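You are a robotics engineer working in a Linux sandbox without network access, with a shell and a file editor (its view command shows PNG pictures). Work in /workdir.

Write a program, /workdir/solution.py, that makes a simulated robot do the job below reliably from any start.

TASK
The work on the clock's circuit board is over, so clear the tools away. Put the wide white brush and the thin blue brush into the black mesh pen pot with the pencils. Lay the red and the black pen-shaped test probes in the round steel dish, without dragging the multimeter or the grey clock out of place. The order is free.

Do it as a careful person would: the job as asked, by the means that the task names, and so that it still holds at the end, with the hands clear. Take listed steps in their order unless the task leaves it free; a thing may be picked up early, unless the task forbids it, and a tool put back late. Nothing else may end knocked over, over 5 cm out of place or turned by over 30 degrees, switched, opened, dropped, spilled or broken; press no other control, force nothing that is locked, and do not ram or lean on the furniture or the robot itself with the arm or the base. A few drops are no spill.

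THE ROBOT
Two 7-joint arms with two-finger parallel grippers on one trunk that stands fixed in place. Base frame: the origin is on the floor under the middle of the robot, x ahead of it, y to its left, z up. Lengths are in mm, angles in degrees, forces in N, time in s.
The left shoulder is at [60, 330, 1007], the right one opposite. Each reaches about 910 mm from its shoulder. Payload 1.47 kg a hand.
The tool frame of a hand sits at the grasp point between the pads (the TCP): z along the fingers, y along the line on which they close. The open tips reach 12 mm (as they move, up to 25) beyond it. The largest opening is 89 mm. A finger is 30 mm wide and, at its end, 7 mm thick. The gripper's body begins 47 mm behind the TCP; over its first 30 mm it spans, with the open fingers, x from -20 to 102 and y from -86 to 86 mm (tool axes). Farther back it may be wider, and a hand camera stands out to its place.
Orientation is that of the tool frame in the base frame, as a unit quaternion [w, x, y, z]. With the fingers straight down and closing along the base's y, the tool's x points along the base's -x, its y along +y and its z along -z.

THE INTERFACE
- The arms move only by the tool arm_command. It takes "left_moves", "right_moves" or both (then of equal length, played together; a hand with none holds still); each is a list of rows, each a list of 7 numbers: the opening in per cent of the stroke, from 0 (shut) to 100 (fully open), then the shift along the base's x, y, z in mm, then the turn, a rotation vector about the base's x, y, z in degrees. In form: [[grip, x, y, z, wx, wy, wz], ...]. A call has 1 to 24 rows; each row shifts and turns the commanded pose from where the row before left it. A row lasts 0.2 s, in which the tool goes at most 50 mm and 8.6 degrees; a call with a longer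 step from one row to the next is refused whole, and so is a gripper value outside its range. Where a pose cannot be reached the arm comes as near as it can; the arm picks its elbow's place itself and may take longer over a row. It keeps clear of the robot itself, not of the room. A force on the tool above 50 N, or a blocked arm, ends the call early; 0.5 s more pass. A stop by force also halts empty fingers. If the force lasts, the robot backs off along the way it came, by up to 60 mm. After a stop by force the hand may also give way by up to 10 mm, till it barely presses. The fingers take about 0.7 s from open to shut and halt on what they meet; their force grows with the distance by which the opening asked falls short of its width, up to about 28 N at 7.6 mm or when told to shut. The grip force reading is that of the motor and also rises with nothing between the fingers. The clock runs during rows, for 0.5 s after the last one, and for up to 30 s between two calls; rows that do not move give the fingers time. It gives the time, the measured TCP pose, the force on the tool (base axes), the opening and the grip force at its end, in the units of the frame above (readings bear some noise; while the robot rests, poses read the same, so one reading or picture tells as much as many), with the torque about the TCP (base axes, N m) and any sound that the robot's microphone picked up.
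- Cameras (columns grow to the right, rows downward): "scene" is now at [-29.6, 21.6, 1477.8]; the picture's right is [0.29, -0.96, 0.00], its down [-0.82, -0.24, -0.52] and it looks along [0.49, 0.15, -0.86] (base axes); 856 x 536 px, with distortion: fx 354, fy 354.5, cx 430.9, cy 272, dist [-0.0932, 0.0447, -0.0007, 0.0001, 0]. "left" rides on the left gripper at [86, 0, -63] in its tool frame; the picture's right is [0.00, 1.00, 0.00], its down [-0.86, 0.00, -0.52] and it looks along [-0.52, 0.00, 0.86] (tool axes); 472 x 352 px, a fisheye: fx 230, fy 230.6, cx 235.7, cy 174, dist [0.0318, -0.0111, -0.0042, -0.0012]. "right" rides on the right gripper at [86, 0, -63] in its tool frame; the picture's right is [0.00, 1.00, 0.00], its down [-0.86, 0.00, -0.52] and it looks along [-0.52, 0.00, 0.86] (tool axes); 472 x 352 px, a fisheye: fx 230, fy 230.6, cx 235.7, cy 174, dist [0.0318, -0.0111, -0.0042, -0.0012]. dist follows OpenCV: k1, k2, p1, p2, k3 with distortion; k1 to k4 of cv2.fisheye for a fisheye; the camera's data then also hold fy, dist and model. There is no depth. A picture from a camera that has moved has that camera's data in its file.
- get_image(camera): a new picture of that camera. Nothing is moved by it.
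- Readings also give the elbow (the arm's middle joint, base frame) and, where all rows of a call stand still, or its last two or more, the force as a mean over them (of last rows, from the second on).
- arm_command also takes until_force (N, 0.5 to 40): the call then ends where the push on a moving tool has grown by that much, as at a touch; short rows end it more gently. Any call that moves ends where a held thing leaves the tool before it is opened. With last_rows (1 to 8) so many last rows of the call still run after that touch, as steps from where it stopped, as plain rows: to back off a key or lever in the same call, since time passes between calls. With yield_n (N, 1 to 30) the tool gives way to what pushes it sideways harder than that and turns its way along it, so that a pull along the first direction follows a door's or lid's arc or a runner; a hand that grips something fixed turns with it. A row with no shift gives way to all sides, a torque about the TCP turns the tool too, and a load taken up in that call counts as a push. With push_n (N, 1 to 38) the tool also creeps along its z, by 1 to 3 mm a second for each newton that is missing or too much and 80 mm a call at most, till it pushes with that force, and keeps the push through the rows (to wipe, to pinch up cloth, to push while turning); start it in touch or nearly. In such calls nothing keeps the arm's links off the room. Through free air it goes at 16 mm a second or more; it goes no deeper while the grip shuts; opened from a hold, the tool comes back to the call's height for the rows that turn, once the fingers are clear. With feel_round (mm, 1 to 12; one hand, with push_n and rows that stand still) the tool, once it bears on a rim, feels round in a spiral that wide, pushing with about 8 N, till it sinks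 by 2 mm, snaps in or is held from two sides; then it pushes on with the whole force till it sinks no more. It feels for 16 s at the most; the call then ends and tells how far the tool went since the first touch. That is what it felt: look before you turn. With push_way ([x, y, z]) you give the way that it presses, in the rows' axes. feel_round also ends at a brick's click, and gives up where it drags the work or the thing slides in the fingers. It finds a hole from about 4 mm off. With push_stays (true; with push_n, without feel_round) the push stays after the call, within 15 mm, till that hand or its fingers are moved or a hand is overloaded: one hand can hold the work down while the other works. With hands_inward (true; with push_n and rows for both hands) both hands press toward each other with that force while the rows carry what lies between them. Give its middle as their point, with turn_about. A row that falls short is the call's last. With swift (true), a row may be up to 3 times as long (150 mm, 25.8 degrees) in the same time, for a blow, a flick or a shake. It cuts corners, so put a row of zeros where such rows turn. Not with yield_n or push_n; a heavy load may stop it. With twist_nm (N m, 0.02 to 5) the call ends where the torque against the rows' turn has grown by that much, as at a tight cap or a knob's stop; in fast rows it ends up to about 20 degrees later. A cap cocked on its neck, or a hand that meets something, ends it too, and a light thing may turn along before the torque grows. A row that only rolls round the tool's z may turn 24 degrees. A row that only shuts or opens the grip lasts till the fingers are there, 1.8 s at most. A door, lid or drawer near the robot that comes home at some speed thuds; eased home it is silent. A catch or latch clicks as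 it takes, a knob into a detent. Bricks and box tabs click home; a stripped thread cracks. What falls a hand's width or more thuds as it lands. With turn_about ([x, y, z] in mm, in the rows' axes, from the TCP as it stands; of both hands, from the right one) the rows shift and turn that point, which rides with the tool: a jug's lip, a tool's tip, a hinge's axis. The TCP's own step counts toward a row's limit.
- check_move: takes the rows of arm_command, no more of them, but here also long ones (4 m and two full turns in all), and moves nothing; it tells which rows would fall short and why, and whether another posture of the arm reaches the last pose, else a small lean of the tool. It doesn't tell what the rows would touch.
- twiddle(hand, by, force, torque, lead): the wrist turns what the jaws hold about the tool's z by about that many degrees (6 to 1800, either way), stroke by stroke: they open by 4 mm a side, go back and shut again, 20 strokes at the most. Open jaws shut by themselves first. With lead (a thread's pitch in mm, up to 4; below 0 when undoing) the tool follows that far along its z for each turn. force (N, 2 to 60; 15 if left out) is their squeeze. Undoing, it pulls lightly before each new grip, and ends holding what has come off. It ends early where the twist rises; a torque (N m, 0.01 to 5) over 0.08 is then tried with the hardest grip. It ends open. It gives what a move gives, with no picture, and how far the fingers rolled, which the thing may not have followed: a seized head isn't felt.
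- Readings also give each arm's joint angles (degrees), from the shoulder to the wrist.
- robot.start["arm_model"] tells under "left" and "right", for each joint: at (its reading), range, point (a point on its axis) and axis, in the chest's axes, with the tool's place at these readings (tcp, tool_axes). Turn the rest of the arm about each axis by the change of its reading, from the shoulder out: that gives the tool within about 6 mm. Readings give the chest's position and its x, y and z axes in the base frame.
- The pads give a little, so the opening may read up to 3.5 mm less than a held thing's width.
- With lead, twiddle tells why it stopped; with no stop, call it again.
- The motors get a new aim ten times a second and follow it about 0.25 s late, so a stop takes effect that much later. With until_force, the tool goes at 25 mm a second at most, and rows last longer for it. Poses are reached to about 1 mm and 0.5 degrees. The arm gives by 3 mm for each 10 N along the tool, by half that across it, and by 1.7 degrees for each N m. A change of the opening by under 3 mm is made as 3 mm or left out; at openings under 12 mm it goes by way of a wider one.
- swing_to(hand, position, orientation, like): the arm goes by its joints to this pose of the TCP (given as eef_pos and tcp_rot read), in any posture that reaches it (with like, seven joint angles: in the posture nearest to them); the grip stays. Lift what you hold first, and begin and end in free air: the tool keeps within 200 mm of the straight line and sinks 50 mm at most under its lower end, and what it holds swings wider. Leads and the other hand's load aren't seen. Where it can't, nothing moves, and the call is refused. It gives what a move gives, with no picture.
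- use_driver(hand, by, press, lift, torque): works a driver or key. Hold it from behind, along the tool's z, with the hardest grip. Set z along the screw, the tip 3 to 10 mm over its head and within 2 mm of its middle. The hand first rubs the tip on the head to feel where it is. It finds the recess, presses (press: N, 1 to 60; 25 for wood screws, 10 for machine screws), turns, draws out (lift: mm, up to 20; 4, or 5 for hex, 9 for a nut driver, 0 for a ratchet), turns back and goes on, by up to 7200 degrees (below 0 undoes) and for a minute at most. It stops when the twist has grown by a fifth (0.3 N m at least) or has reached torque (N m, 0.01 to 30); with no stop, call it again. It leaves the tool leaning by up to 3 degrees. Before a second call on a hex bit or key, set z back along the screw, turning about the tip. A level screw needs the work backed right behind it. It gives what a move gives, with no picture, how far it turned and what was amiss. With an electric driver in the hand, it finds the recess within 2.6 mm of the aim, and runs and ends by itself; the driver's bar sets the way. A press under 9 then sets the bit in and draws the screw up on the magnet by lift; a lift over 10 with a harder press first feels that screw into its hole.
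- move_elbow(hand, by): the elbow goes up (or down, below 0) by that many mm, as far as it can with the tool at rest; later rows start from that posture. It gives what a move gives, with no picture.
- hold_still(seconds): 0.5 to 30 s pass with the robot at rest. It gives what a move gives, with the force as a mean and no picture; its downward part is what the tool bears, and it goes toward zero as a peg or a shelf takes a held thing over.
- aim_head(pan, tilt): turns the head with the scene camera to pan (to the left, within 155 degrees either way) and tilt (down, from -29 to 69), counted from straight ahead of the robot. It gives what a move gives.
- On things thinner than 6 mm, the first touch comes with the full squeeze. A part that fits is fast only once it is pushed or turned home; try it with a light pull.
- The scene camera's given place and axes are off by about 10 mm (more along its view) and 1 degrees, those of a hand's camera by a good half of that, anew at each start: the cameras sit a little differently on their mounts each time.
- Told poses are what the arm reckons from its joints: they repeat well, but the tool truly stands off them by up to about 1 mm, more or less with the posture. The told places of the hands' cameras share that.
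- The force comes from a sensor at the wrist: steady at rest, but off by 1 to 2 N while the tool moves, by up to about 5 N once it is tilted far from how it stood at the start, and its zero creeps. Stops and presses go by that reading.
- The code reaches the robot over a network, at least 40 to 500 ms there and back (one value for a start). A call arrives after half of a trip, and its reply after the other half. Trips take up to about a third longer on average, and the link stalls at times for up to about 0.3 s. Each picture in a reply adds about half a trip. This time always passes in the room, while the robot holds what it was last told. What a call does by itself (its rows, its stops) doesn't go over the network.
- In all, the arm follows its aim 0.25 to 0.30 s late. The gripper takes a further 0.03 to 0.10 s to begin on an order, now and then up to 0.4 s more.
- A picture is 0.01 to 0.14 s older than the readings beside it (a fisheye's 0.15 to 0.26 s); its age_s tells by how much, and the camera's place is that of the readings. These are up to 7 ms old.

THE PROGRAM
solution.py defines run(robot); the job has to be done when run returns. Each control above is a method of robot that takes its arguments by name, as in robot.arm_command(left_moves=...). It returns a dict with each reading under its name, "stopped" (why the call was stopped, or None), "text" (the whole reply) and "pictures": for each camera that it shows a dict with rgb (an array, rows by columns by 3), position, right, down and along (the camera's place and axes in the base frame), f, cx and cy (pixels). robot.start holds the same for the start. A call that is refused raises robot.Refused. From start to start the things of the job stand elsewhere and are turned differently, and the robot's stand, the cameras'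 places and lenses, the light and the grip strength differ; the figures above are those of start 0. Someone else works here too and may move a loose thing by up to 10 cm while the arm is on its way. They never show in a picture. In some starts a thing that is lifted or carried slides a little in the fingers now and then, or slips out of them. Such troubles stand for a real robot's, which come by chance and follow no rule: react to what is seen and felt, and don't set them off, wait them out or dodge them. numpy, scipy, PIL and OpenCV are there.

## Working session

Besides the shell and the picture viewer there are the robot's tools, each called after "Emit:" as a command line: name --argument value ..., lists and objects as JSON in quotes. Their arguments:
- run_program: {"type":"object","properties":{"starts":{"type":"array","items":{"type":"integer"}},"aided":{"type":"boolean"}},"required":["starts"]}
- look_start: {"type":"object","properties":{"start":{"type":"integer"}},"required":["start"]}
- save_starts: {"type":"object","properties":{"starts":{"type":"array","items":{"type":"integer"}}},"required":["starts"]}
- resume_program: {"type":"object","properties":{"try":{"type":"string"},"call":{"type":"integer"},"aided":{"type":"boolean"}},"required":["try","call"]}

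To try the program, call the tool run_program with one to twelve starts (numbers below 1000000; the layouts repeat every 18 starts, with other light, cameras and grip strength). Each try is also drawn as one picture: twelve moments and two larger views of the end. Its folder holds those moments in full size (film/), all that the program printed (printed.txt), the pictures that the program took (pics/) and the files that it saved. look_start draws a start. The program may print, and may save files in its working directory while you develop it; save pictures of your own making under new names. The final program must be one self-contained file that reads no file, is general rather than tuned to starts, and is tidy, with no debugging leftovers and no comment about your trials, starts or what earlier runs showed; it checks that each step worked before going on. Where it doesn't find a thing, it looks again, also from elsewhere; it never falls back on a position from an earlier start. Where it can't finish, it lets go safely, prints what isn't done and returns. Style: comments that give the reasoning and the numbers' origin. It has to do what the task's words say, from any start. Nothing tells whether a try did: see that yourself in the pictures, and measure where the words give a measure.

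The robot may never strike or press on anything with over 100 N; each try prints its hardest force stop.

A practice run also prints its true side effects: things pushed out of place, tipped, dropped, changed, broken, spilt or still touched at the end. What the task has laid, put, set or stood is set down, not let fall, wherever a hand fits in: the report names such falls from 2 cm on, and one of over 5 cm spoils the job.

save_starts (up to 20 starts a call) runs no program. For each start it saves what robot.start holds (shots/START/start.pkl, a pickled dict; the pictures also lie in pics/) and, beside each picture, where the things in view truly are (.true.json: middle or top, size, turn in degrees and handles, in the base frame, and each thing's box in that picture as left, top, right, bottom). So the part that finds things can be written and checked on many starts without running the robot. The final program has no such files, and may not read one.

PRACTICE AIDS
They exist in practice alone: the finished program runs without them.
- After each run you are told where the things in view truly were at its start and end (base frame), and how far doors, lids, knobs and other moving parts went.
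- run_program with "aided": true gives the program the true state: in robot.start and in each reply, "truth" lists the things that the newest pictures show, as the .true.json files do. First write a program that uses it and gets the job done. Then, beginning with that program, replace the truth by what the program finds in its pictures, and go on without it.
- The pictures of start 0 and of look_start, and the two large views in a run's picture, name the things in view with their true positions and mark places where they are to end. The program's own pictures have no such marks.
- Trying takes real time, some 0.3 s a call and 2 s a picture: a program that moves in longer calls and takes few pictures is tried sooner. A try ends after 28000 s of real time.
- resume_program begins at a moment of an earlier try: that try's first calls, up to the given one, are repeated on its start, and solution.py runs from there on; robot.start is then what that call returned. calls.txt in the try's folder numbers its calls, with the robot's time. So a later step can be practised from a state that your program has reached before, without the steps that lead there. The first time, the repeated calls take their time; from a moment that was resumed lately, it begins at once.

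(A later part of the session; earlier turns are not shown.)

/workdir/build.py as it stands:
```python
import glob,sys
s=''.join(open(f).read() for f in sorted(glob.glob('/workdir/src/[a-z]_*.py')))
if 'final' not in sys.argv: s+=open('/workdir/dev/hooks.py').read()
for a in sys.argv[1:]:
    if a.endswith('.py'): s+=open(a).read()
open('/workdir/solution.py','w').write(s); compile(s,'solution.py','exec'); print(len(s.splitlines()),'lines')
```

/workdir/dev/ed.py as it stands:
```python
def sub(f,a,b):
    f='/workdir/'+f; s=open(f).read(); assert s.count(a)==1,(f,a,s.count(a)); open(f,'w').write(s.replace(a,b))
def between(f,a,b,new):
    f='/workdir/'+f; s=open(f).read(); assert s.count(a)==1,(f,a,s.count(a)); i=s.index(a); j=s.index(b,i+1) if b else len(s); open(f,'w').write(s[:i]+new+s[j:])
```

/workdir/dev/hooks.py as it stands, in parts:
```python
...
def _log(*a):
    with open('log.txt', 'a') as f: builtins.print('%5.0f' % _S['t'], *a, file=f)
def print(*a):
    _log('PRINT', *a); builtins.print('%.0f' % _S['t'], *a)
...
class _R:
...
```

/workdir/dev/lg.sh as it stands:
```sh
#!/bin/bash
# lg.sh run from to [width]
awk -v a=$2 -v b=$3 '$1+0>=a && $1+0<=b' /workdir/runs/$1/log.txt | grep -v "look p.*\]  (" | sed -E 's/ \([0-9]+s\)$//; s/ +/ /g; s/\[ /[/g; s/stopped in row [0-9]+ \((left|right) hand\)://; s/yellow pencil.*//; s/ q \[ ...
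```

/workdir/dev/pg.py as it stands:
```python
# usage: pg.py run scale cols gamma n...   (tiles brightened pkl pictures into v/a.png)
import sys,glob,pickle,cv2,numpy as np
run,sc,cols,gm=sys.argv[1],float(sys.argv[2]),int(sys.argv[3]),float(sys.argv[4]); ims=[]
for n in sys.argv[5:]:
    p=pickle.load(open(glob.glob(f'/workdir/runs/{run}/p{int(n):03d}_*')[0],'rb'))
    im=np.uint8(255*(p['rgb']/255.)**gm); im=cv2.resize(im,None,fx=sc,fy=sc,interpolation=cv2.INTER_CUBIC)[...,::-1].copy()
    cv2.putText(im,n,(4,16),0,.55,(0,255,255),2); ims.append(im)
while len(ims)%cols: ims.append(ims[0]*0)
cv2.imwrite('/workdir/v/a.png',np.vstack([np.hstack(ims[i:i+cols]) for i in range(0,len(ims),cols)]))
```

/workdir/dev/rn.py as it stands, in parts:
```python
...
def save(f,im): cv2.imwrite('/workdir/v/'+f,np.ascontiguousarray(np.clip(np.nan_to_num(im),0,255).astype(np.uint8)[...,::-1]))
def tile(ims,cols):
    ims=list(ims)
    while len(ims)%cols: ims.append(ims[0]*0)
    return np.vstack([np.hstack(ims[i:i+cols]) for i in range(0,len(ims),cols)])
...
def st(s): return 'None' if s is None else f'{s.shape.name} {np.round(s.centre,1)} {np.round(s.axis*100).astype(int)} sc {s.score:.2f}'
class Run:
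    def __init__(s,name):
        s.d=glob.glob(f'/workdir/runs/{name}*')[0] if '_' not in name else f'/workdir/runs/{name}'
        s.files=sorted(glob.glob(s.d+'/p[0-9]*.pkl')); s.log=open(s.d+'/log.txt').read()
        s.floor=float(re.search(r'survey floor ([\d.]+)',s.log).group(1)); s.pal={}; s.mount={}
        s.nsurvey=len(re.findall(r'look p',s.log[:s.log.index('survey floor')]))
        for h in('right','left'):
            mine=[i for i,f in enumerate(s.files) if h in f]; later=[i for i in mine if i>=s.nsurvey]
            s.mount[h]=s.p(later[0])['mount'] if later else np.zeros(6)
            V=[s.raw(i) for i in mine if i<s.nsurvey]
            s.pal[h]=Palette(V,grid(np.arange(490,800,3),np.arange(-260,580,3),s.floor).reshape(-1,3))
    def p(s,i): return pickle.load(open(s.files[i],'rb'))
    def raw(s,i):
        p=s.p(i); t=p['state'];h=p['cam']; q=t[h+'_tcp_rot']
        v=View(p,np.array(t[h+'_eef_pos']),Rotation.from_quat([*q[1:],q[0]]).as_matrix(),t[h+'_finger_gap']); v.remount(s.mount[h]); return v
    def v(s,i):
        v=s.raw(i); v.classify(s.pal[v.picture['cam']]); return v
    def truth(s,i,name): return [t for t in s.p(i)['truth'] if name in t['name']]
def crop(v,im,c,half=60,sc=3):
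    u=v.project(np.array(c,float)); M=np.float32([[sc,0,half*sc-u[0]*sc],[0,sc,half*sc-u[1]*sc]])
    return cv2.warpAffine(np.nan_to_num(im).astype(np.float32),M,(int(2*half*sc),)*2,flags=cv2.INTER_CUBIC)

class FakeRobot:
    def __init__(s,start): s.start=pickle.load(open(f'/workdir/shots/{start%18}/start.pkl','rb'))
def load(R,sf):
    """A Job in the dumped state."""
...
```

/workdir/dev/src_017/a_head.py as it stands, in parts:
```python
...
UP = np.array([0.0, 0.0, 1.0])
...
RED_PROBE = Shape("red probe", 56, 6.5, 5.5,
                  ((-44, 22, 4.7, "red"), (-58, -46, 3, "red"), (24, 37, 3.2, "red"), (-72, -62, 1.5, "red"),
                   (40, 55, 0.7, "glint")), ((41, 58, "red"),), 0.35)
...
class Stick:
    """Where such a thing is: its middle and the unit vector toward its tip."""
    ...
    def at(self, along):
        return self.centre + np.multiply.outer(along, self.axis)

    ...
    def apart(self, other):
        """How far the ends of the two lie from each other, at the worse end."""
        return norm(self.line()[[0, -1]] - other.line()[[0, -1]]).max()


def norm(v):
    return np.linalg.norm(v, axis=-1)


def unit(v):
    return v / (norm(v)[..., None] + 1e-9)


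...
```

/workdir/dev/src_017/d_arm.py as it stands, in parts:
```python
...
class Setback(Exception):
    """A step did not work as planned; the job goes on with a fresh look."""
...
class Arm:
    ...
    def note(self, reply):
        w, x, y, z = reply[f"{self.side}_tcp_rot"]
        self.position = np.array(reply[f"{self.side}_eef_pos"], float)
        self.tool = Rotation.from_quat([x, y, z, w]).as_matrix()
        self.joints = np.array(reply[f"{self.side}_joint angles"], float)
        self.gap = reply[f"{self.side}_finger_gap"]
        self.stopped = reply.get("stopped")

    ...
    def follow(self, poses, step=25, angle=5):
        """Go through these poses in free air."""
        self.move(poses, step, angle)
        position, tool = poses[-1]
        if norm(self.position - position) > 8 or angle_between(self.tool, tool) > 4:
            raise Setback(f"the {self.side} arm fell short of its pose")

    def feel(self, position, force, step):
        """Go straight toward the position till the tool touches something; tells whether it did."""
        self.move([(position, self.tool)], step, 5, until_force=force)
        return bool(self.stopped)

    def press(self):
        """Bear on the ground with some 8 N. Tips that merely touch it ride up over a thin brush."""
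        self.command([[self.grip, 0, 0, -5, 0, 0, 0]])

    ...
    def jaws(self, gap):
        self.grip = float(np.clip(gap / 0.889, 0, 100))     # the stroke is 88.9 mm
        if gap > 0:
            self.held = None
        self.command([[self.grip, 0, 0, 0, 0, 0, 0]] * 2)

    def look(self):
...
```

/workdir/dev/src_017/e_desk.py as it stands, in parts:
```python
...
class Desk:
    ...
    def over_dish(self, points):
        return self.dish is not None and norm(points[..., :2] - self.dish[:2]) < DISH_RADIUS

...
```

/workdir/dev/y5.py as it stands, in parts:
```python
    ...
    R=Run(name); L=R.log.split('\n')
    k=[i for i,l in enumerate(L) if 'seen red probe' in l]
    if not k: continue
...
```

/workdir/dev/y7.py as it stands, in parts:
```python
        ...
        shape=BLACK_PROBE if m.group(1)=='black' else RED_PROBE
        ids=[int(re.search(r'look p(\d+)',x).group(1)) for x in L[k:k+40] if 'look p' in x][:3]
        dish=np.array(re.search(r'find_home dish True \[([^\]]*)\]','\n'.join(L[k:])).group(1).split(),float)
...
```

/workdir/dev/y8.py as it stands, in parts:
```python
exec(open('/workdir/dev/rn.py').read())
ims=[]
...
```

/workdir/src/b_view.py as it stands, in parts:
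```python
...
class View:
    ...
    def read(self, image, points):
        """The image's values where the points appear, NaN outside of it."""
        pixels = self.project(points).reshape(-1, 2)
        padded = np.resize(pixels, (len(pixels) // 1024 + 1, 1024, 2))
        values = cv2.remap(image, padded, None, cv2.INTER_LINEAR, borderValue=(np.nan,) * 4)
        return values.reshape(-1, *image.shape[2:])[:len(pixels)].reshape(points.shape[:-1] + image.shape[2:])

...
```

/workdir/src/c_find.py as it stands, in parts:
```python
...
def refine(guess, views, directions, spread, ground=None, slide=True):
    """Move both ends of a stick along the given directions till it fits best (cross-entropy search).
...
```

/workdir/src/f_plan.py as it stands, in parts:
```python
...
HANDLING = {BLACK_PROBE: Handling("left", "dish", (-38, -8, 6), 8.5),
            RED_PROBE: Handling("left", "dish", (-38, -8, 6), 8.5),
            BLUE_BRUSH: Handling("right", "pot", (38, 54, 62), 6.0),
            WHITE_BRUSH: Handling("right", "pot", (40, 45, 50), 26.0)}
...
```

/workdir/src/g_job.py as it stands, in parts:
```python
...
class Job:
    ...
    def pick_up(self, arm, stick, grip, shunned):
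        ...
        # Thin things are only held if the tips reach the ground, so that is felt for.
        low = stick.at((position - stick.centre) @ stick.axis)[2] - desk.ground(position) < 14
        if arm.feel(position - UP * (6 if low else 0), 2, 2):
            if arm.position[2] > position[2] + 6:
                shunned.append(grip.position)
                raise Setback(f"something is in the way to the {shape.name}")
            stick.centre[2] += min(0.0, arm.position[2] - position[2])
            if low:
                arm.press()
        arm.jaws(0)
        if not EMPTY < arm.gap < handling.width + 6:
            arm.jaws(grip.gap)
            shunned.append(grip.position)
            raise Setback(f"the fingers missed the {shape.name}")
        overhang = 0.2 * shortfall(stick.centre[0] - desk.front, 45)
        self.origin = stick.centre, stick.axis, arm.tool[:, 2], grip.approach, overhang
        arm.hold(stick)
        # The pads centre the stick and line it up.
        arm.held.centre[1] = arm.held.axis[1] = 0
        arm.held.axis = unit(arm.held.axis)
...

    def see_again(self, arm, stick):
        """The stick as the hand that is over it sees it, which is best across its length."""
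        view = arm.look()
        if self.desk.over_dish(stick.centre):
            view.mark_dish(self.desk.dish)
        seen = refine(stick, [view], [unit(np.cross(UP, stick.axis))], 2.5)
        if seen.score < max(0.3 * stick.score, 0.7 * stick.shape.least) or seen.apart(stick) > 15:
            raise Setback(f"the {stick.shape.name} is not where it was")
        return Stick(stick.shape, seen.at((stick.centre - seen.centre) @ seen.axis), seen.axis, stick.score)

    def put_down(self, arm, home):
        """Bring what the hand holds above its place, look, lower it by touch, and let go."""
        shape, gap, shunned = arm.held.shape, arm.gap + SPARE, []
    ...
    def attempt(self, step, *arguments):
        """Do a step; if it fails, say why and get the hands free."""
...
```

View /workdir/v/a.png

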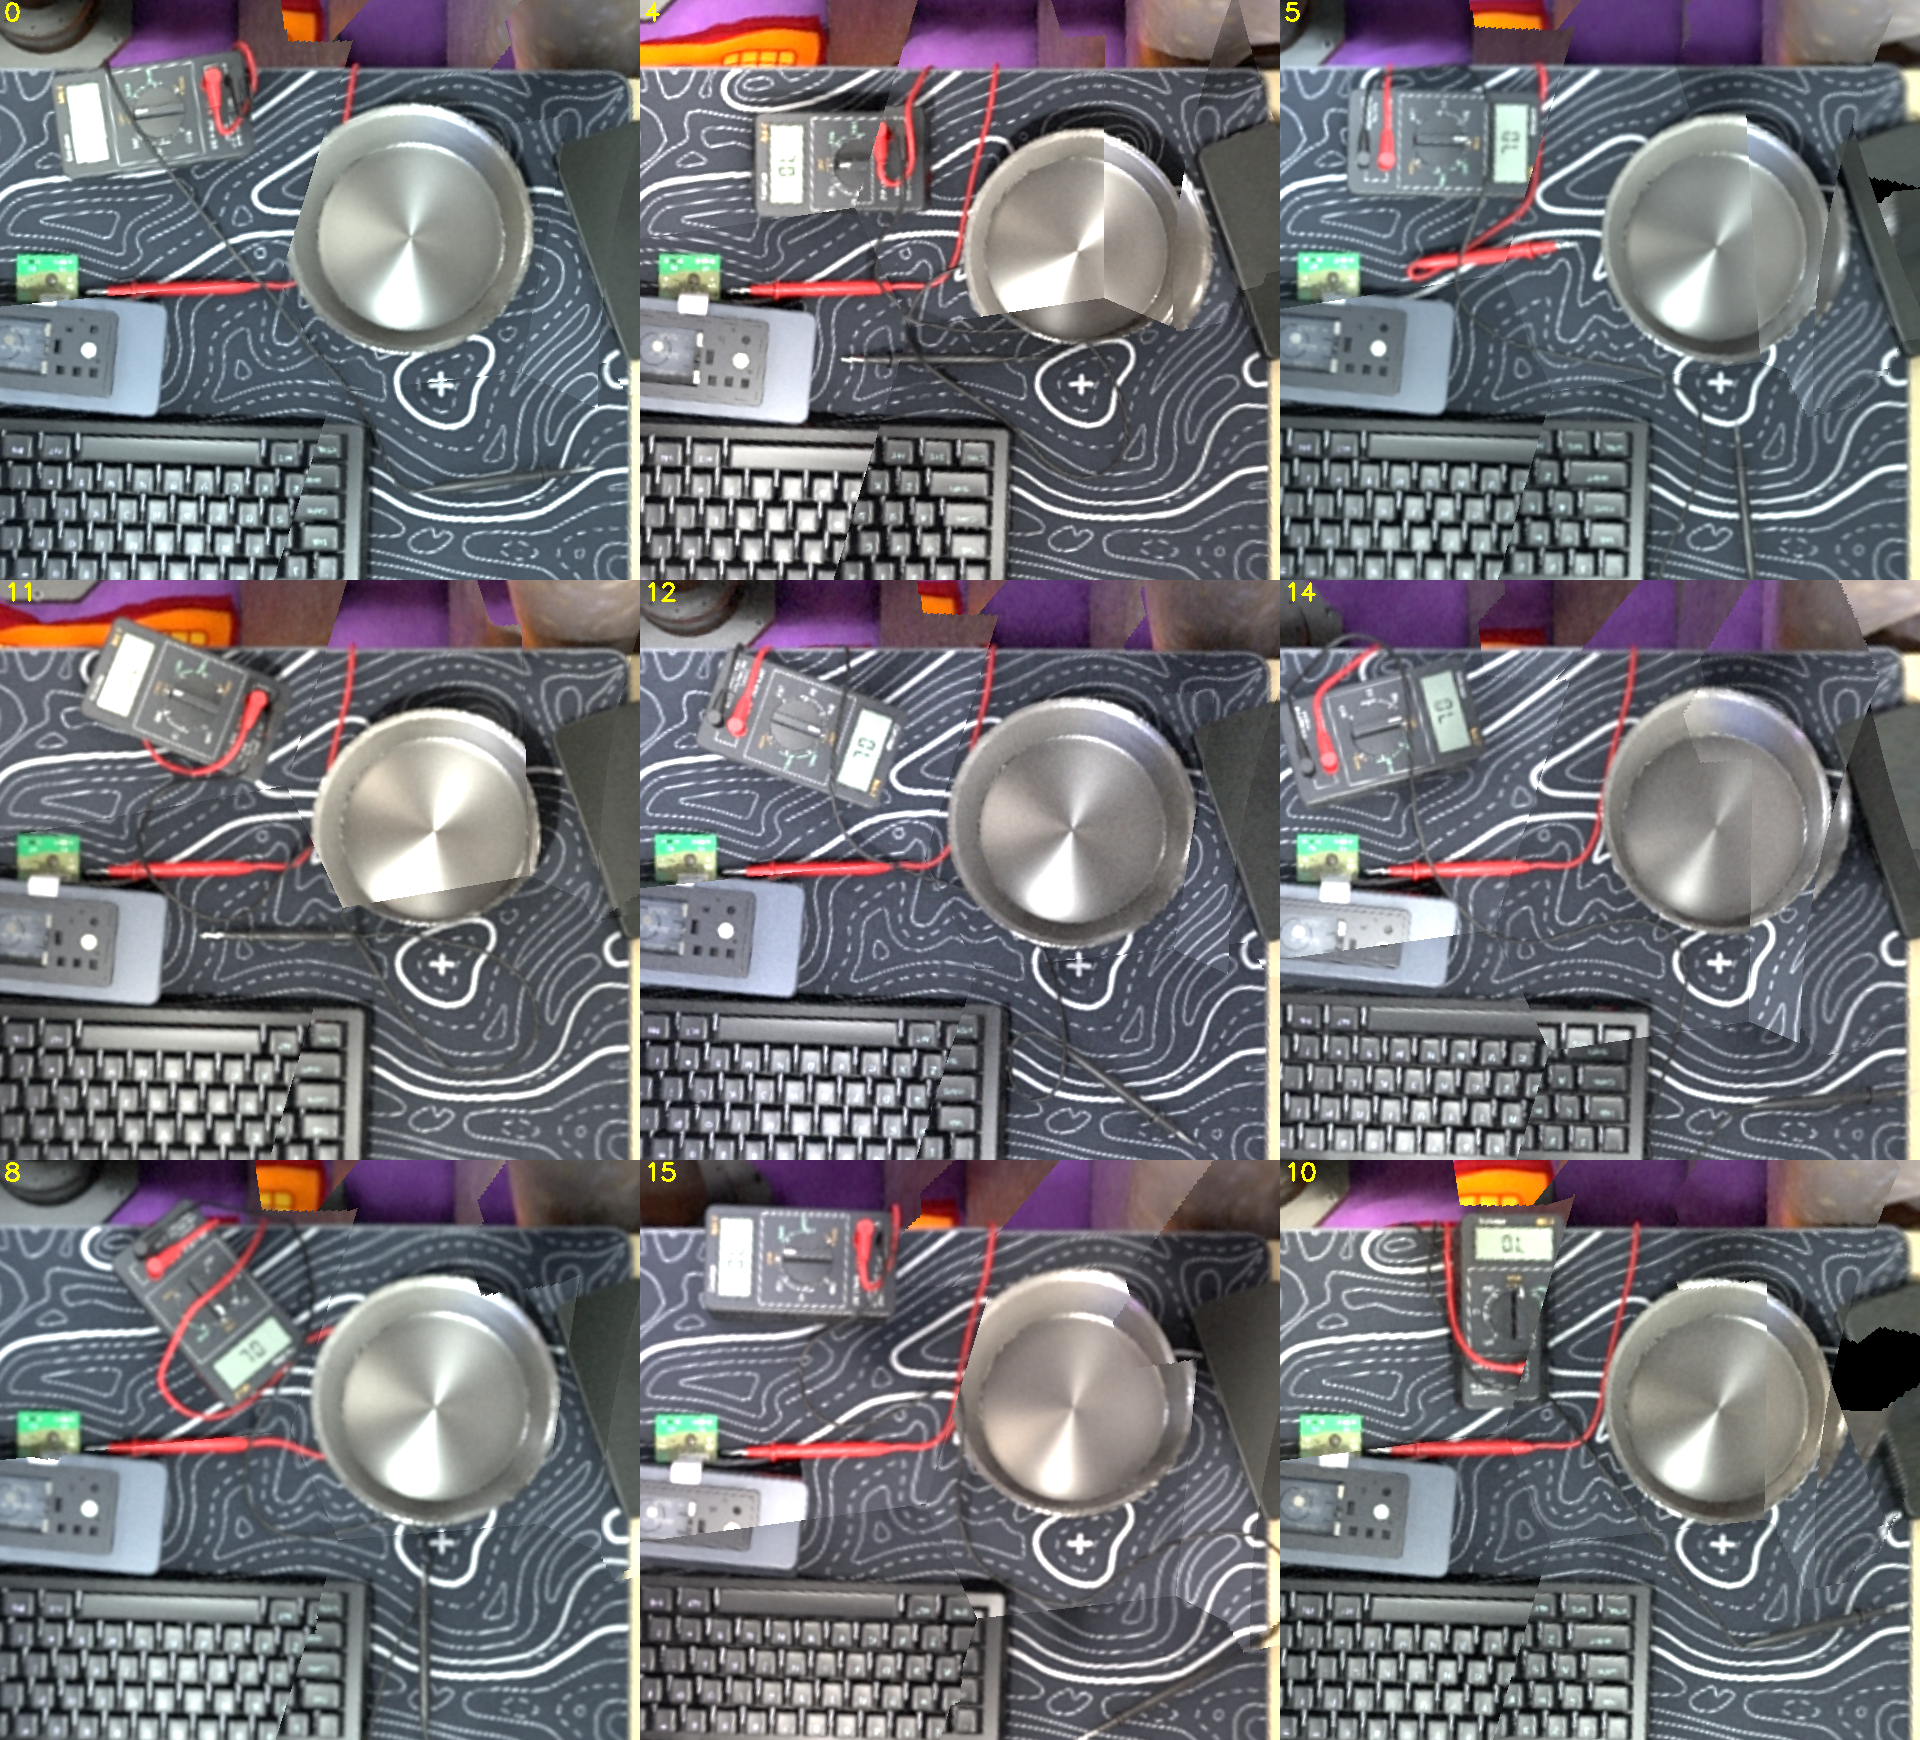

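```bash
cd /workdir; cat > dev/y9.py <<'EOF'
exec(open('/workdir/dev/rn.py').read())
ims=[]
for name in sys.argv[1:]:
    R=Run(name); L=R.log.split('\n')
    k=[i for i,l in enumerate(L) if 'seen red probe' in l]
    n=lambda ls:[int(re.search(r'look p(\d+)',l).group(1)) for l in ls if 'look p' in l]
    a=n(L[:k[0]])[-1]; j=[i for i,l in enumerate(L) if i>k[0] and ' carry ' in l][0]; b=n(L[j:])[0]
    M=[np.array(t['centre']) for i in range(6,b+4) for t in R.truth(i,'multim')]
    for i in (a,b):
        v=R.raw(i); im=v.rgb[:300,70:400]; im=np.clip(255*(im/np.percentile(im,50)*0.33)**0.7,0,255).astype(np.uint8); im=cv2.resize(im,None,fx=1.45,fy=1.45,interpolation=cv2.INTER_CUBIC)
        cv2.putText(im,f"{name} L{int(name.split('start')[1])%18} {norm(M[-1]-M[0]):.0f}mm",(4,16),0,0.55,(255,255,0),2); ims.append(im)
save('a.png',tile(ims,4))
EOF
python dev/y9.py 017_start40 020_start40 020_start58 017_start41 020_start47 020_start50 017_start36 017_start48
```

```text
(no output)
```

View /workdir/v/a.png

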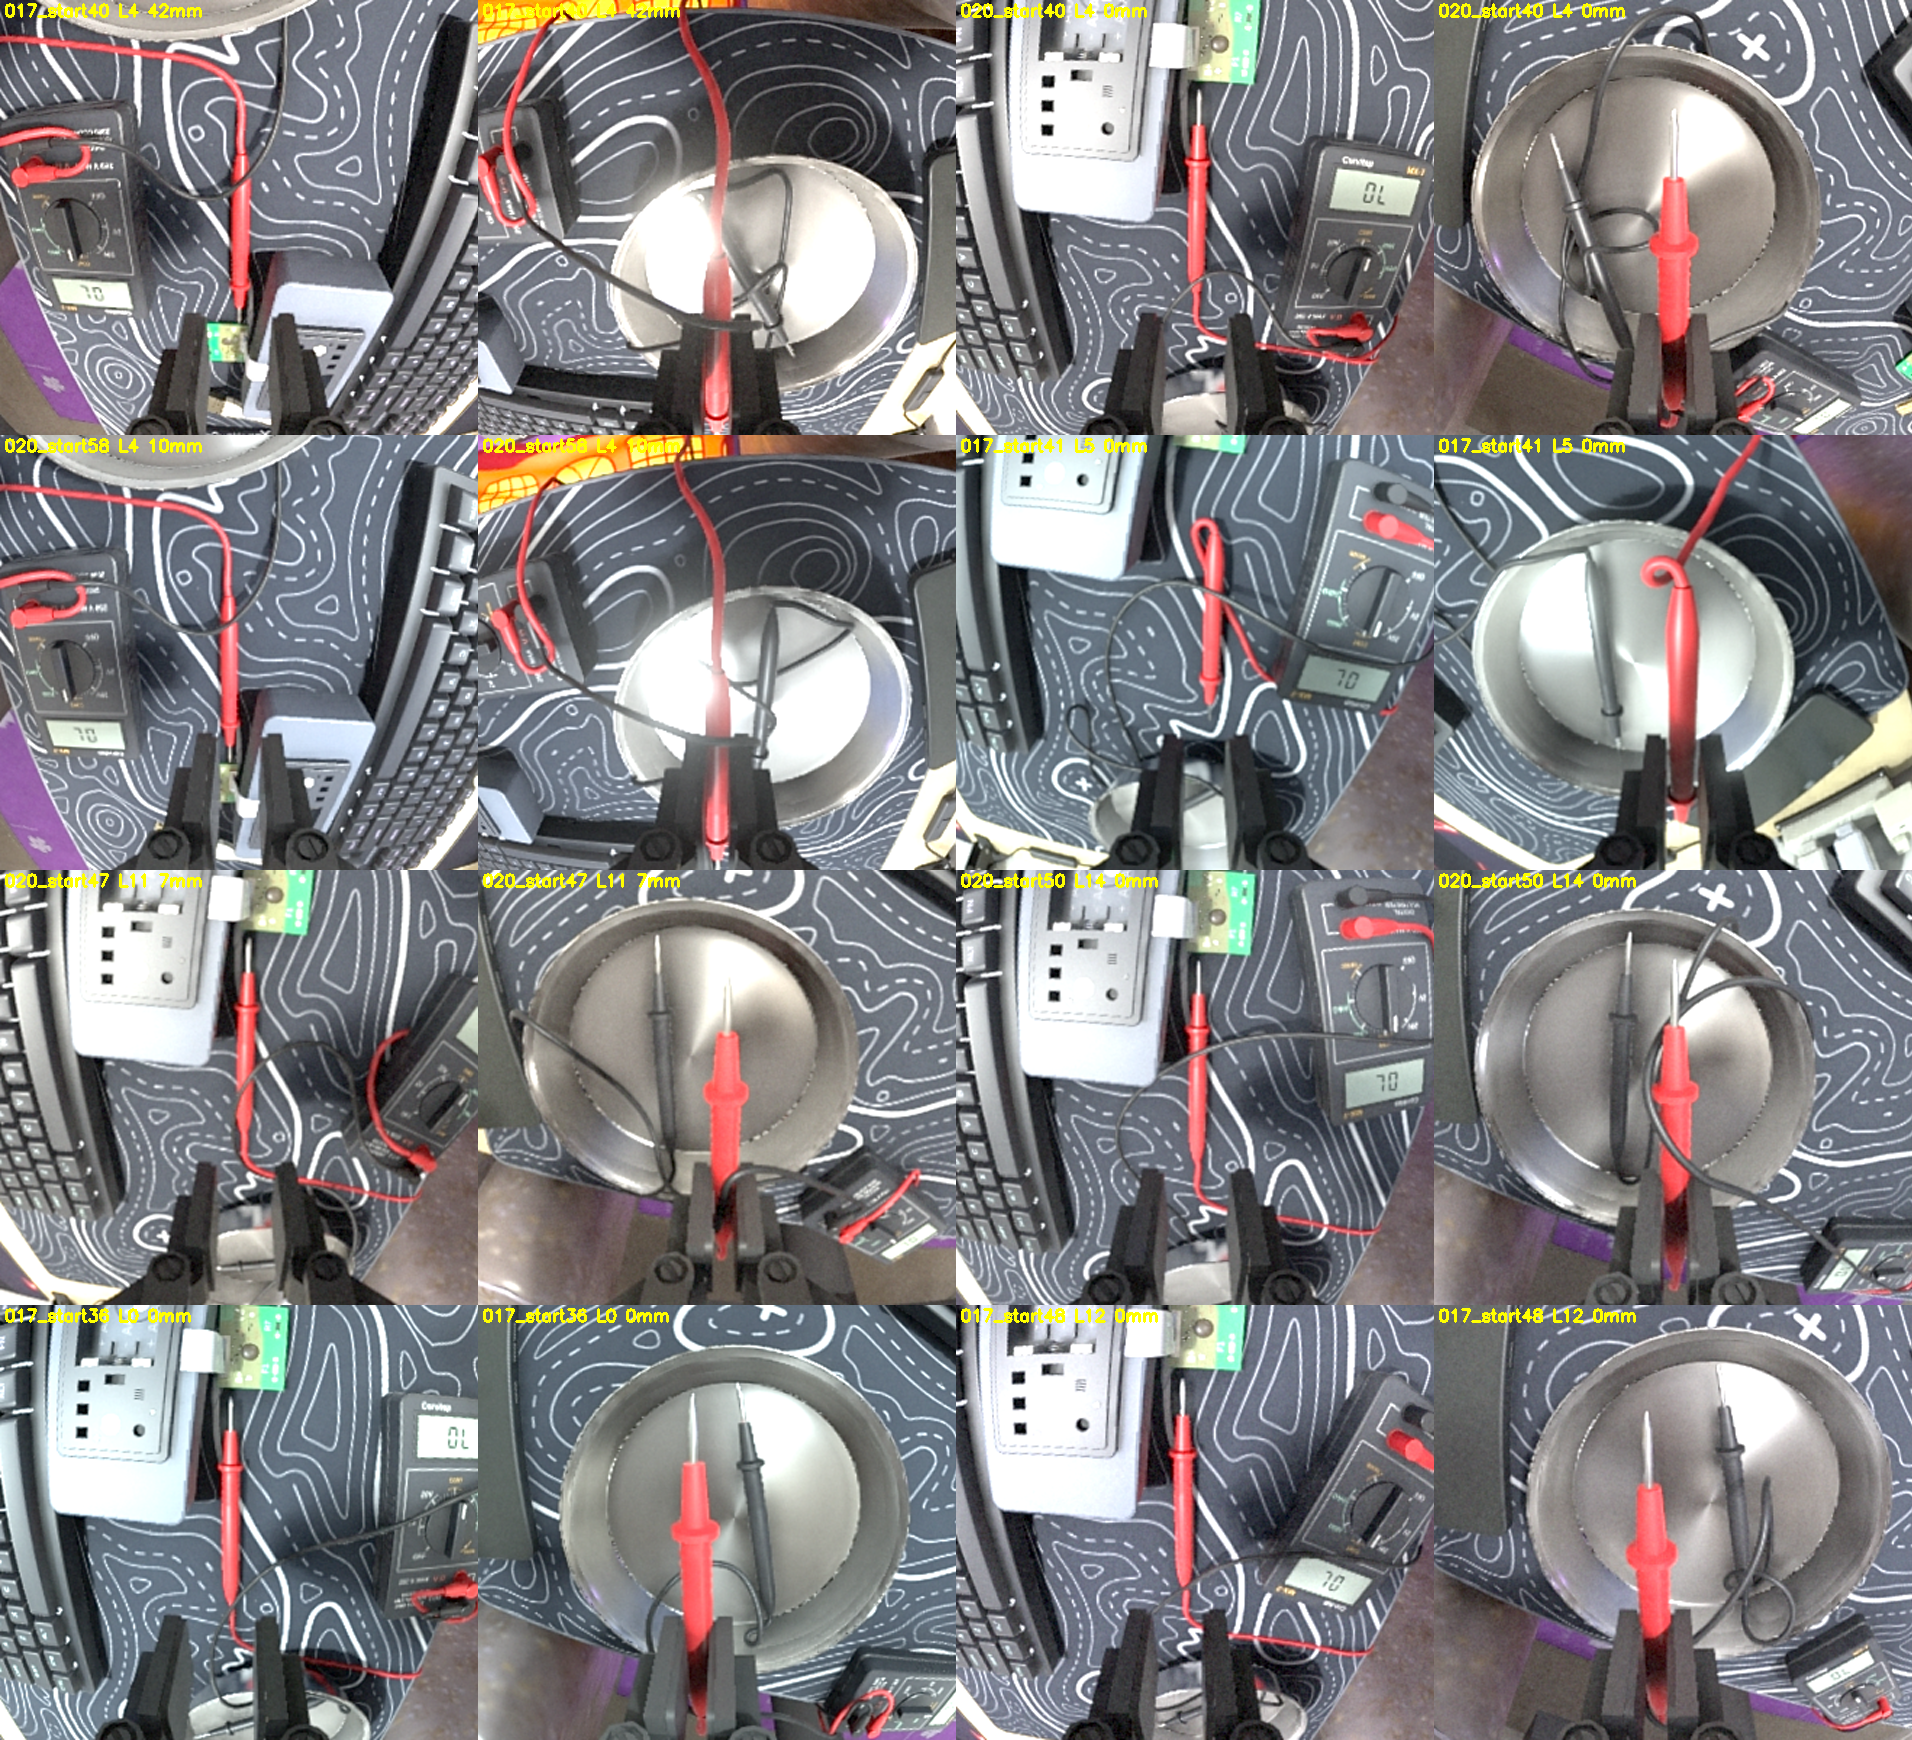

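```bash
cd /workdir; python - <<'EOF'
s=open('dev/rn.py').read()
body=s[s.index('class Run:'):s.index('def crop(')]+s[s.index('class FakeRobot'):]
open('dev/res.py','w').write('''
import glob, re, os
'''+body+'''
def resumed(robot):
    """The job as it stood at the dump that matches the robot's time."""
    t = robot.start['t']; start = int(re.search(r'start(\\d+)', os.getcwd()).group(1)) if 'start' in os.getcwd() else None
    name = [n for n in open('/workdir/dev/res.txt').read().split() if glob.glob(f'/workdir/runs/{n}/s%04d.pkl' % t) and start in (None, int(n.split('start')[1]))][0]
    R = Run(name); J = load(R, 's%04d.pkl' % t)
    for h, a in J.arms.items():
        a.robot, a.mount, a.palette = _R(robot), R.mount[h], R.pal[h]
        a.note(robot.start); a.grip = 0 if a.held else a.gap / .889
    _log('resumed', name, os.getcwd())
    return J
''')
EOF
cat > dev/at.py <<'EOF'
# at.py run what : call number and time of each put_away of that thing
import sys,re
for run in sys.argv[2:]:
    L=open(f'/workdir/runs/{run}/log.txt').read().split('\n'); C=[l.split() for l in open(f'/workdir/runs/{run}/calls.txt') if l[0].isdigit()]
    for i,l in enumerate(L):
        if 'find_stick '+sys.argv[1] in l and 'home False' in l and 'choose_grip' in L[i+1]:
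            t=float(l.split()[0]); c=[c for c in C if float(c[1])<=t+0.9 and c[3]=='get_image'][-1]; print(run,c[:2],t)
EOF
python dev/at.py red 020_start58 020_start59 020_start47 020_start50 020_start46 020_start40 017_start36 017_start48; ls runs/020_start59/s*; head -3 runs/020_start59/calls.txt
```

```text
020_start58 ['111', '239.1'] 239.0
020_start59 ['113', '224.5'] 224.0
020_start47 ['93', '200.8'] 200.0
020_start50 ['93', '189.9'] 190.0
020_start46 ['93', '177.4'] 177.0
020_start40 ['170', '332.0'] 332.0
017_start36 ['92', '185.2'] 185.0
017_start48 ['92', '176.7'] 177.0
runs/020_start59/s0106.pkl
runs/020_start59/s0122.pkl
runs/020_start59/s0140.pkl
runs/020_start59/s0165.pkl
runs/020_start59/s0224.pkl
runs/020_start59/s0256.pkl
runs/020_start59/s0324.pkl
runs/020_start59/s0350.pkl
runs/020_start59/s0428.pkl
runs/020_start59/s0455.pkl
runs/020_start59/solution.py
1 1.0 s arm_command
2 2.6 s swing_to
3 3.7 s hold_still
```

```bash
cd /workdir; cp -r src dev/src_020; cat dev/ed.py; echo "020_start58 020_start59 020_start47 020_start50 020_start46 017_start36 017_start48" > dev/res.txt
python - <<'EOF'
exec(open('/workdir/dev/ed.py').read())
sub('src/g_job.py','''        seen = refine(stick, [view], [unit(np.cross(UP, stick.axis))], 2.5)
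        if seen.score < max(0.3 * stick.score, 0.7 * stick.shape.least) or seen.apart(stick) > 15:
            raise Setback(f"the {stick.shape.name} is not where it was")
        return Stick(stick.shape, seen.at((stick.centre - seen.centre) @ seen.axis), seen.axis, stick.score)
''','''        seen = refine(stick, [view], [unit(np.cross(UP, stick.axis))], 2.5)
        aligned = Stick(stick.shape, seen.at((stick.centre - seen.centre) @ seen.axis), seen.axis, stick.score)
        if (seen.score < max(0.3 * stick.score, 0.7 * stick.shape.least)
                or aligned.apart(stick) > 12 or aligned.apart(seen) > 22):
            raise Setback(f"the {stick.shape.name} is not where it was")
        return aligned
''')
sub('src/g_job.py','''            if low:
                arm.press()
        arm.jaws(0)
''','''            if low:
                self.comb(arm, stick)
                arm.press()
        arm.jaws(0)
''')
sub('src/g_job.py','''    def see_again(self, arm, stick):''','''    def comb(self, arm, stick):
        """Run the open fingers along a probe and past its rear end, to push off a lead that lies across it."""
        if HANDLING[stick.shape].home == "dish" and not self.desk.over_dish(stick.centre):
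            start = arm.position
            beyond = stick.shape.half_length + 12 + (start - stick.centre) @ stick.axis
            arm.feel(start + 3 * UP - beyond * stick.axis, 3, 5) if arm.follow([(start + 3 * UP, arm.tool)]) is None else 0
            arm.follow([(start + 3 * UP, arm.tool), (start, arm.tool)], 8)

    def see_again(self, arm, stick):''')
EOF
cat > dev/e12.py <<'EOF'

def run(robot):
    J = resumed(robot); arm = J.arms['left']
    f = J.hover
    def hover(arm, *a): arm.look(); return f(arm, *a)
    J.hover = hover
    J.attempt(J.put_away, J.desk.sticks[RED_PROBE], [])
    J.attempt(J.locate, RED_PROBE)
EOF
python build.py dev/res.py dev/e12.py
```

```text
def sub(f,a,b):
    f='/workdir/'+f; s=open(f).read(); assert s.count(a)==1,(f,a,s.count(a)); open(f,'w').write(s.replace(a,b))
def between(f,a,b,new):
    f='/workdir/'+f; s=open(f).read(); assert s.count(a)==1,(f,a,s.count(a)); i=s.index(a); j=s.index(b,i+1) if b else len(s); open(f,'w').write(s[:i]+new+s[j:])
1792 lines
```

Emit:
resume_program --try "020_start59" --call 113 --aided true

```text
start 59: the program ran to its end; ended at 306 s after 42 calls; force stops 0; side effects: none; picture: runs/023_start59/film.png
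truly, at the start (base frame, mm): flat brush middle [629.0, 156.0, 774.0], turned 171.0 degrees; pen pot middle [530.0, -116.0, 802.0], turned -169.0 degrees; fine brush middle [624.0, -205.0, 756.0], turned -8.0 degrees; test probe middle [583.0, 361.0, 760.0], turned 97.0 degrees; steel parts dish middle [580.0, 510.0, 774.0], turned -90.0 degrees; test probe middle [755.0, 530.0, 758.0], turned -174.0 degrees; multimeter middle [510.0, 316.0, 766.0], turned -1.0 degrees; alarm clock middle [655.0, 246.0, 772.0], turned -95.0 degrees; range dial middle [510.0, 312.0, 783.0], turned to 135.0 degrees (shut 0.0, open 270.0); test lead plug middle [518.0, 278.0, 787.0], turned -1.0 degrees; test lead plug middle [517.0, 264.0, 787.0], turned -1.0 degrees; short pencil middle [519.0, -123.0, 823.0], turned -169.0 degrees; short pencil middle [541.0, -110.0, 823.0], turned -169.0 degrees
truly, at the end (base frame, mm): flat brush middle [629.0, 156.0, 774.0], turned 171.0 degrees; pen pot middle [530.0, -116.0, 802.0], turned -169.0 degrees; fine brush middle [624.0, -205.0, 756.0], turned -8.0 degrees; test probe middle [583.0, 495.0, 774.0], turned -3.0 degrees; steel parts dish middle [580.0, 510.0, 774.0], turned -90.0 degrees; test probe middle [586.0, 522.0, 773.0], turned -5.0 degrees; multimeter middle [510.0, 316.0, 766.0], turned -1.0 degrees; alarm clock middle [655.0, 246.0, 772.0], turned -95.0 degrees; test lead middle [560.0, 419.0, 766.0]; phone middle [573.0, 649.0, 758.0], turned -70.0 degrees; phone charger middle [547.0, 739.0, 818.0], turned -90.0 degrees; ctrl key middle [721.0, 444.0, 782.0], slid to -0.0 (shut 0.0, open 4.0); lamp adaptor middle [581.0, 739.0, 822.0], turned -90.0 degrees; sys key middle [720.0, 420.0, 782.0], slid to -0.0 (shut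 0.0, open 4.0); lamp lead middle [626.0, 735.0, 812.0]; shift key middle [740.0, 434.0, 782.0], slid to -0.0 (shut 0.0, open 4.0)
truly, parts that move: range dial turns from 0 (shut) to 270 (open) degrees: 135 at the start, 135 to 135 on the way, 135 at the end; menu mouse button slides from 0 (shut) to 1 (open) mm: -0 at the start, -0 to -0 on the way, -0 at the end; main mouse button slides from 0 (shut) to 1 (open) mm: -0 at the start, -0 to -0 on the way, -0 at the end; keypad enter key slides from 0 (shut) to 4 (open) mm: -0 at the start, -0 to -0 on the way, -0 at the end; keypad plus key slides from 0 (shut) to 4 (open) mm: -0 at the start, -0 to -0 on the way, -0 at the end; keypad zero key slides from 0 (shut) to 4 (open) mm: -0 at the start, -0 to -0 on the way, -0 at the end; keypad one key slides from 0 (shut) to 4 (open) mm: -0 at the start, -0 to -0 on the way, -0 at the end; right key slides from 0 (shut) to 4 (open) mm: -0 at the start, -0 to -0 on the way, -0 at the end
```

Emit:
resume_program --try "020_start58" --call 111 --aided true

```text
start 58: the program crashed; ended at 239 s after 0 calls; force stops 0; side effects: none; picture: runs/024_start58/film.png
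truly, at the start (base frame, mm): flat brush middle [679.0, 156.0, 774.0], turned 171.0 degrees; pen pot middle [582.0, -135.0, 802.0], turned 93.0 degrees; fine brush middle [639.0, -35.0, 756.0], turned 0.0 degrees; test probe middle [657.0, 321.0, 759.0], turned -88.0 degrees; steel parts dish middle [630.0, 510.0, 774.0], turned -90.0 degrees; test probe middle [706.0, 400.0, 759.0], turned -90.0 degrees; multimeter middle [569.0, 346.0, 766.0], turned 180.0 degrees; alarm clock middle [705.0, 246.0, 772.0], turned -95.0 degrees; test lead plug middle [561.0, 384.0, 787.0], turned 180.0 degrees; range dial middle [569.0, 350.0, 783.0], turned to 135.0 degrees (shut 0.0, open 270.0); test lead plug middle [561.0, 398.0, 787.0], turned 180.0 degrees; short pencil middle [577.0, -123.0, 823.0], turned 93.0 degrees; short pencil middle [587.0, -147.0, 823.0], turned 93.0 degrees; ribbon cable middle [667.0, 246.0, 777.0], its own corners [[664.0, 254.0, 762.0], [664.0, 237.0, 762.0], [677.0, 237.0, 788.0], [678.0, 254.0, 788.0]], 53% lying open; clock circuit board middle [649.0, 239.0, 757.0], turned -90.0 degrees; test lead middle [530.0, 426.0, 701.0]
truly, at the end (base frame, mm): flat brush middle [679.0, 156.0, 774.0], turned 171.0 degrees; pen pot middle [582.0, -135.0, 802.0], turned 93.0 degrees; fine brush middle [639.0, -35.0, 756.0], turned 0.0 degrees; test probe middle [658.0, 321.0, 759.0], turned -88.0 degrees; steel parts dish middle [630.0, 510.0, 774.0], turned -90.0 degrees; test probe middle [634.0, 509.0, 775.0], turned -6.0 degrees; multimeter middle [569.0, 346.0, 766.0], turned 180.0 degrees; alarm clock middle [705.0, 246.0, 772.0], turned -95.0 degrees; test lead plug middle [561.0, 384.0, 787.0], turned 180.0 degrees; test lead plug middle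 [561.0, 398.0, 787.0], turned 180.0 degrees; range dial middle [569.0, 350.0, 783.0], turned to 135.0 degrees (shut 0.0, open 270.0); test lead middle [655.0, 476.0, 772.0]; ribbon cable middle [667.0, 246.0, 777.0], its own corners [[664.0, 254.0, 762.0], [664.0, 237.0, 762.0], [677.0, 237.0, 788.0], [678.0, 254.0, 788.0]], 53% lying open; alt key middle [769.0, 397.0, 782.0], slid to -0.0 (shut 0.0, open 4.0); space key middle [767.0, 325.0, 782.0], slid to -0.0 (shut 0.0, open 4.0); sys key middle [770.0, 420.0, 782.0], slid to -0.0 (shut 0.0, open 4.0)
truly, parts that move: range dial turns from 0 (shut) to 270 (open) degrees: 135 at the start, 135 to 135 on the way, 135 at the end; menu mouse button slides from 0 (shut) to 1 (open) mm: -0 at the start, -0 to -0 on the way, -0 at the end; main mouse button slides from 0 (shut) to 1 (open) mm: -0 at the start, -0 to -0 on the way, -0 at the end; keypad enter key slides from 0 (shut) to 4 (open) mm: -0 at the start, -0 to -0 on the way, -0 at the end; keypad period key slides from 0 (shut) to 4 (open) mm: -0 at the start, -0 to -0 on the way, -0 at the end; keypad plus key slides from 0 (shut) to 4 (open) mm: -0 at the start, -0 to -0 on the way, -0 at the end; keypad zero key slides from 0 (shut) to 4 (open) mm: -0 at the start, -0 to -0 on the way, -0 at the end; alt key slides from 0 (shut) to 4 (open) mm: -0 at the start, -0 to -0 on the way, -0 at the end
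Traceback (most recent call last):
  File "solution.py", line 1787, in run
    J = resumed(robot); arm = J.arms['left']
  File "solution.py", line 1778, in resumed
    name = [n for n in open('/workdir/dev/res.txt').read().split() if glob.glob(f'/workdir/runs/{n}/s%04d.pkl' % t) and start in (None, int(n.split('start')[1]))][0]
           ~~~~~~~~~~~~~~~~~~~~~~~~~~~~~~~~~~~~~~~~~~~~~~~~~~~~~~~~~~~~~~~~~~~~~~~~~~~~~~~~~~~~~~~~~~~~~~~~~~~~~~~~~~~~~~~~~~~~~~~~~~~~~~~~~~~~~~~~~~~~~~~~~~~~~~~^^^
IndexError: list index out of range
```

```bash
cd /workdir; python - <<'EOF'
exec(open('/workdir/dev/ed.py').read())
between('dev/res.py',"    t = robot.start['t']; start","    for h, a in J.arms.items():\n        a.robot",'''    t = robot.start['t']; here = np.r_[robot.start['left_eef_pos'], robot.start['right_eef_pos']]
    def off(f):
        A = pickle.load(open(f, 'rb'))['arms']; return norm(np.r_[A['left']['position'], A['right']['position']] - here)
    f = min([f for f in glob.glob('/workdir/runs/*/s[0-9]*.pkl') if abs(int(f[-8:-4]) - t) < 2.5 and os.path.exists(f[:-9] + 'p011_left.pkl')], key=off)
    name = f.split('/')[-2]; R = Run(name); J = load(R, f[-9:])
''')
EOF
python build.py dev/res.py dev/e12.py; bash dev/lg.sh 023_start59 0 999 | grep -v swing
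```

```text
1794 lines
 224 resumed 020_start59 /workdir/runs/023_start59
 224 choose_grip left dish grip 151 gap 15 s 5 [581.5 363.9 780.8] z [6. 8. -100.] x [11. -99. -7.]
 235 jaws left [556.8 398.5 963.7] gap 14.3 F [-0.9, -0.3, 0.1] 
 239 look p000 left cam [584.4 277.9 921.6] flat b[629, 156, 774]y171t12 pen po[530, -116, 802]y-169t0 fine b[624, -205, 756]y-8t30 test p[583, 361, 760]y97t2 steel [580,
 239 seen red probe [581.9 363.9 759.3] [-10 99 0] sc 0.61 apart 4.9
 240 follow left [581.5 363.8 865.7] gap 14.3 F [-0.8, -0.1, 0.0] 
 243 feel to [580.8 363.9 800.8] left [579.9 363.9 800.2] gap 14.3 F [-0.6, 0.0, 0.0] 
 244 seen red probe [582.3 355.7 759.3] [-13 99 0] sc 0.54 apart 4.0
 246 follow left [580. 363.9 800.6] gap 14.3 F [-0.9, -0.3, 0.1] 
 247 feel to [580.1 363.7 786.8] left [579.8 363.5 786.4] gap 14.3 F [-0.8, -0.2, 0.4] 
 248 feel to [580.1 363.7 774.8] left [580.2 363.6 782.4] gap 14.3 F [-1.0, -0.1, 1.3]  the force on t
 249 follow left [580. 363.5 784.5] gap 14.3 F [-1.0, -0.2, 0.3] 
 253 feel to [589.8 291.5 785.4] left [590.4 291.3 786.1] gap 14.3 F [-0.8, 0.2, 0.2] 
 256 follow left [580.2 363.7 782.6] gap 14.3 F [-0.7, -0.2, 0.2] 
 258 jaws left [581.4 363.5 781.3] gap 8.4 F [-2.8, -0.2, 6.8] 
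 260 follow left [548.9 363.2 862. ] gap 8.4 F [-0.7, -0.2, 0.3] 
 260 pick_up held [6. 0. 21.6] [-100. 0. 7.]
 261 look p002 left cam [554.4 277.3 918.1] test p[551, 361, 841]y97t18
 275 follow left [581.7 493.7 855.8] gap 8.4 F [-0.6, -0.1, 0.0] 
 275 carry clear 44 elbow [216.1, 326.1, 1260.0]
 276 look p003 left cam [496.6 502.4 911.6] test p[579, 494, 833]y-5t23
 276 find_home dish True [580.5 509.6 753.8] sc 0.64 n1 
 278 follow left [583.9 494.7 854.5] gap 8.4 F [-0.7, -0.3, 0.0] 
 282 feel to [583.8 495.3 809.2] left [584. 494.8 809.5] gap 8.4 F [-0.6, -0.1, 0.5] 
 284 feel to [583.8 495.3 780.2] left [584.3 494.3 798.3] gap 8.4 F [0.7, 0.1, 0.4]  the force on the 
 284 lower True cost 13 z [7. -1. -100.] x [-99. 9. -7.] off [0.5 -1. 3.1] red probe [579.7 494.7 776.4] [100 -8 0] sc 0.00
 285 jaws left [584.4 494.3 798.4] gap 21.6 F [-0.6, -0.1, 0.1] 
 286 follow left [583.3 495. 846.7] gap 21.6 F [-0.8, 0.0, 0.3] 
 295 look p004 left cam [633.8 402.6 1027.4] test p[583, 495, 774]y-3t5
 306 find_home dish True [579.9 508.6 753.8] sc 0.67 n3 
 306 find_stick red probe [580.3 493.9 775.9] [100 -5 3] sc 0.82 home True
```

Emit:
resume_program --try "020_start58" --call 111 --aided true

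```text
start 58: the program ran to its end; ended at 324 s after 50 calls; force stops 0; side effects: none; picture: runs/025_start58/film.png
truly, at the start (base frame, mm): flat brush middle [679.0, 156.0, 774.0], turned 171.0 degrees; pen pot middle [582.0, -135.0, 802.0], turned 93.0 degrees; fine brush middle [639.0, -35.0, 756.0], turned 0.0 degrees; test probe middle [657.0, 321.0, 759.0], turned -88.0 degrees; steel parts dish middle [630.0, 510.0, 774.0], turned -90.0 degrees; test probe middle [706.0, 400.0, 759.0], turned -90.0 degrees; multimeter middle [569.0, 346.0, 766.0], turned 180.0 degrees; alarm clock middle [705.0, 246.0, 772.0], turned -95.0 degrees; test lead plug middle [561.0, 384.0, 787.0], turned 180.0 degrees; range dial middle [569.0, 350.0, 783.0], turned to 135.0 degrees (shut 0.0, open 270.0); test lead plug middle [561.0, 398.0, 787.0], turned 180.0 degrees; short pencil middle [577.0, -123.0, 823.0], turned 93.0 degrees; short pencil middle [587.0, -147.0, 823.0], turned 93.0 degrees; ribbon cable middle [667.0, 246.0, 777.0], its own corners [[664.0, 254.0, 762.0], [664.0, 237.0, 762.0], [677.0, 237.0, 788.0], [678.0, 254.0, 788.0]], 53% lying open; clock circuit board middle [649.0, 239.0, 757.0], turned -90.0 degrees; test lead middle [530.0, 426.0, 701.0]
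truly, at the end (base frame, mm): flat brush middle [679.0, 156.0, 774.0], turned 171.0 degrees; pen pot middle [582.0, -135.0, 802.0], turned 93.0 degrees; fine brush middle [639.0, -35.0, 756.0], turned 0.0 degrees; test probe middle [639.0, 527.0, 776.0], turned -19.0 degrees; steel parts dish middle [630.0, 511.0, 774.0], turned -89.0 degrees; test probe middle [635.0, 509.0, 776.0], turned -3.0 degrees; multimeter middle [569.0, 346.0, 766.0], turned 180.0 degrees; alarm clock middle [705.0, 246.0, 772.0], turned -95.0 degrees; test lead middle [633.0, 484.0, 779.0]; phone middle [623.0, 649.0, 758.0], turned -70.0 degrees; phone charger middle [597.0, 739.0, 818.0], turned -90.0 degrees; lamp adaptor middle [631.0, 739.0, 822.0], turned -90.0 degrees; lamp lead middle [676.0, 735.0, 812.0]; test lead plug middle [561.0, 398.0, 787.0], turned 180.0 degrees; travel adaptor middle [549.0, 736.0, 798.0], turned -90.0 degrees; test lead plug middle [561.0, 384.0, 787.0], turned 180.0 degrees
truly, parts that move: range dial turns from 0 (shut) to 270 (open) degrees: 135 at the start, 135 to 135 on the way, 135 at the end; alt key slides from 0 (shut) to 4 (open) mm: -0 at the start, -0 to -0 on the way, -0 at the end; space key slides from 0 (shut) to 4 (open) mm: -0 at the start, -0 to -0 on the way, -0 at the end; sys key slides from 0 (shut) to 4 (open) mm: -0 at the start, -0 to -0 on the way, -0 at the end; b key slides from 0 (shut) to 4 (open) mm: -0 at the start, -0 to -0 on the way, -0 at the end; v key slides from 0 (shut) to 4 (open) mm: -0 at the start, -0 to -0 on the way, -0 at the end; ctrl key slides from 0 (shut) to 4 (open) mm: -0 at the start, -0 to -0 on the way, -0 at the end; shift key slides from 0 (shut) to 4 (open) mm: -0 at the start, -0 to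 -0 on the way, -0 at the end
```

```bash
cd /workdir; python dev/pg.py 023_start59 1.1 3 0.7 1 2 3; cp v/a.png v/b.png; python dev/pg.py 025_start58 1.1 3 0.7 1 2 3; python -c "
import cv2,numpy as np
cv2.imwrite('v/a.png',np.vstack([cv2.imread('v/b.png'),cv2.imread('v/a.png')]))"
```

```text
(no output)
```

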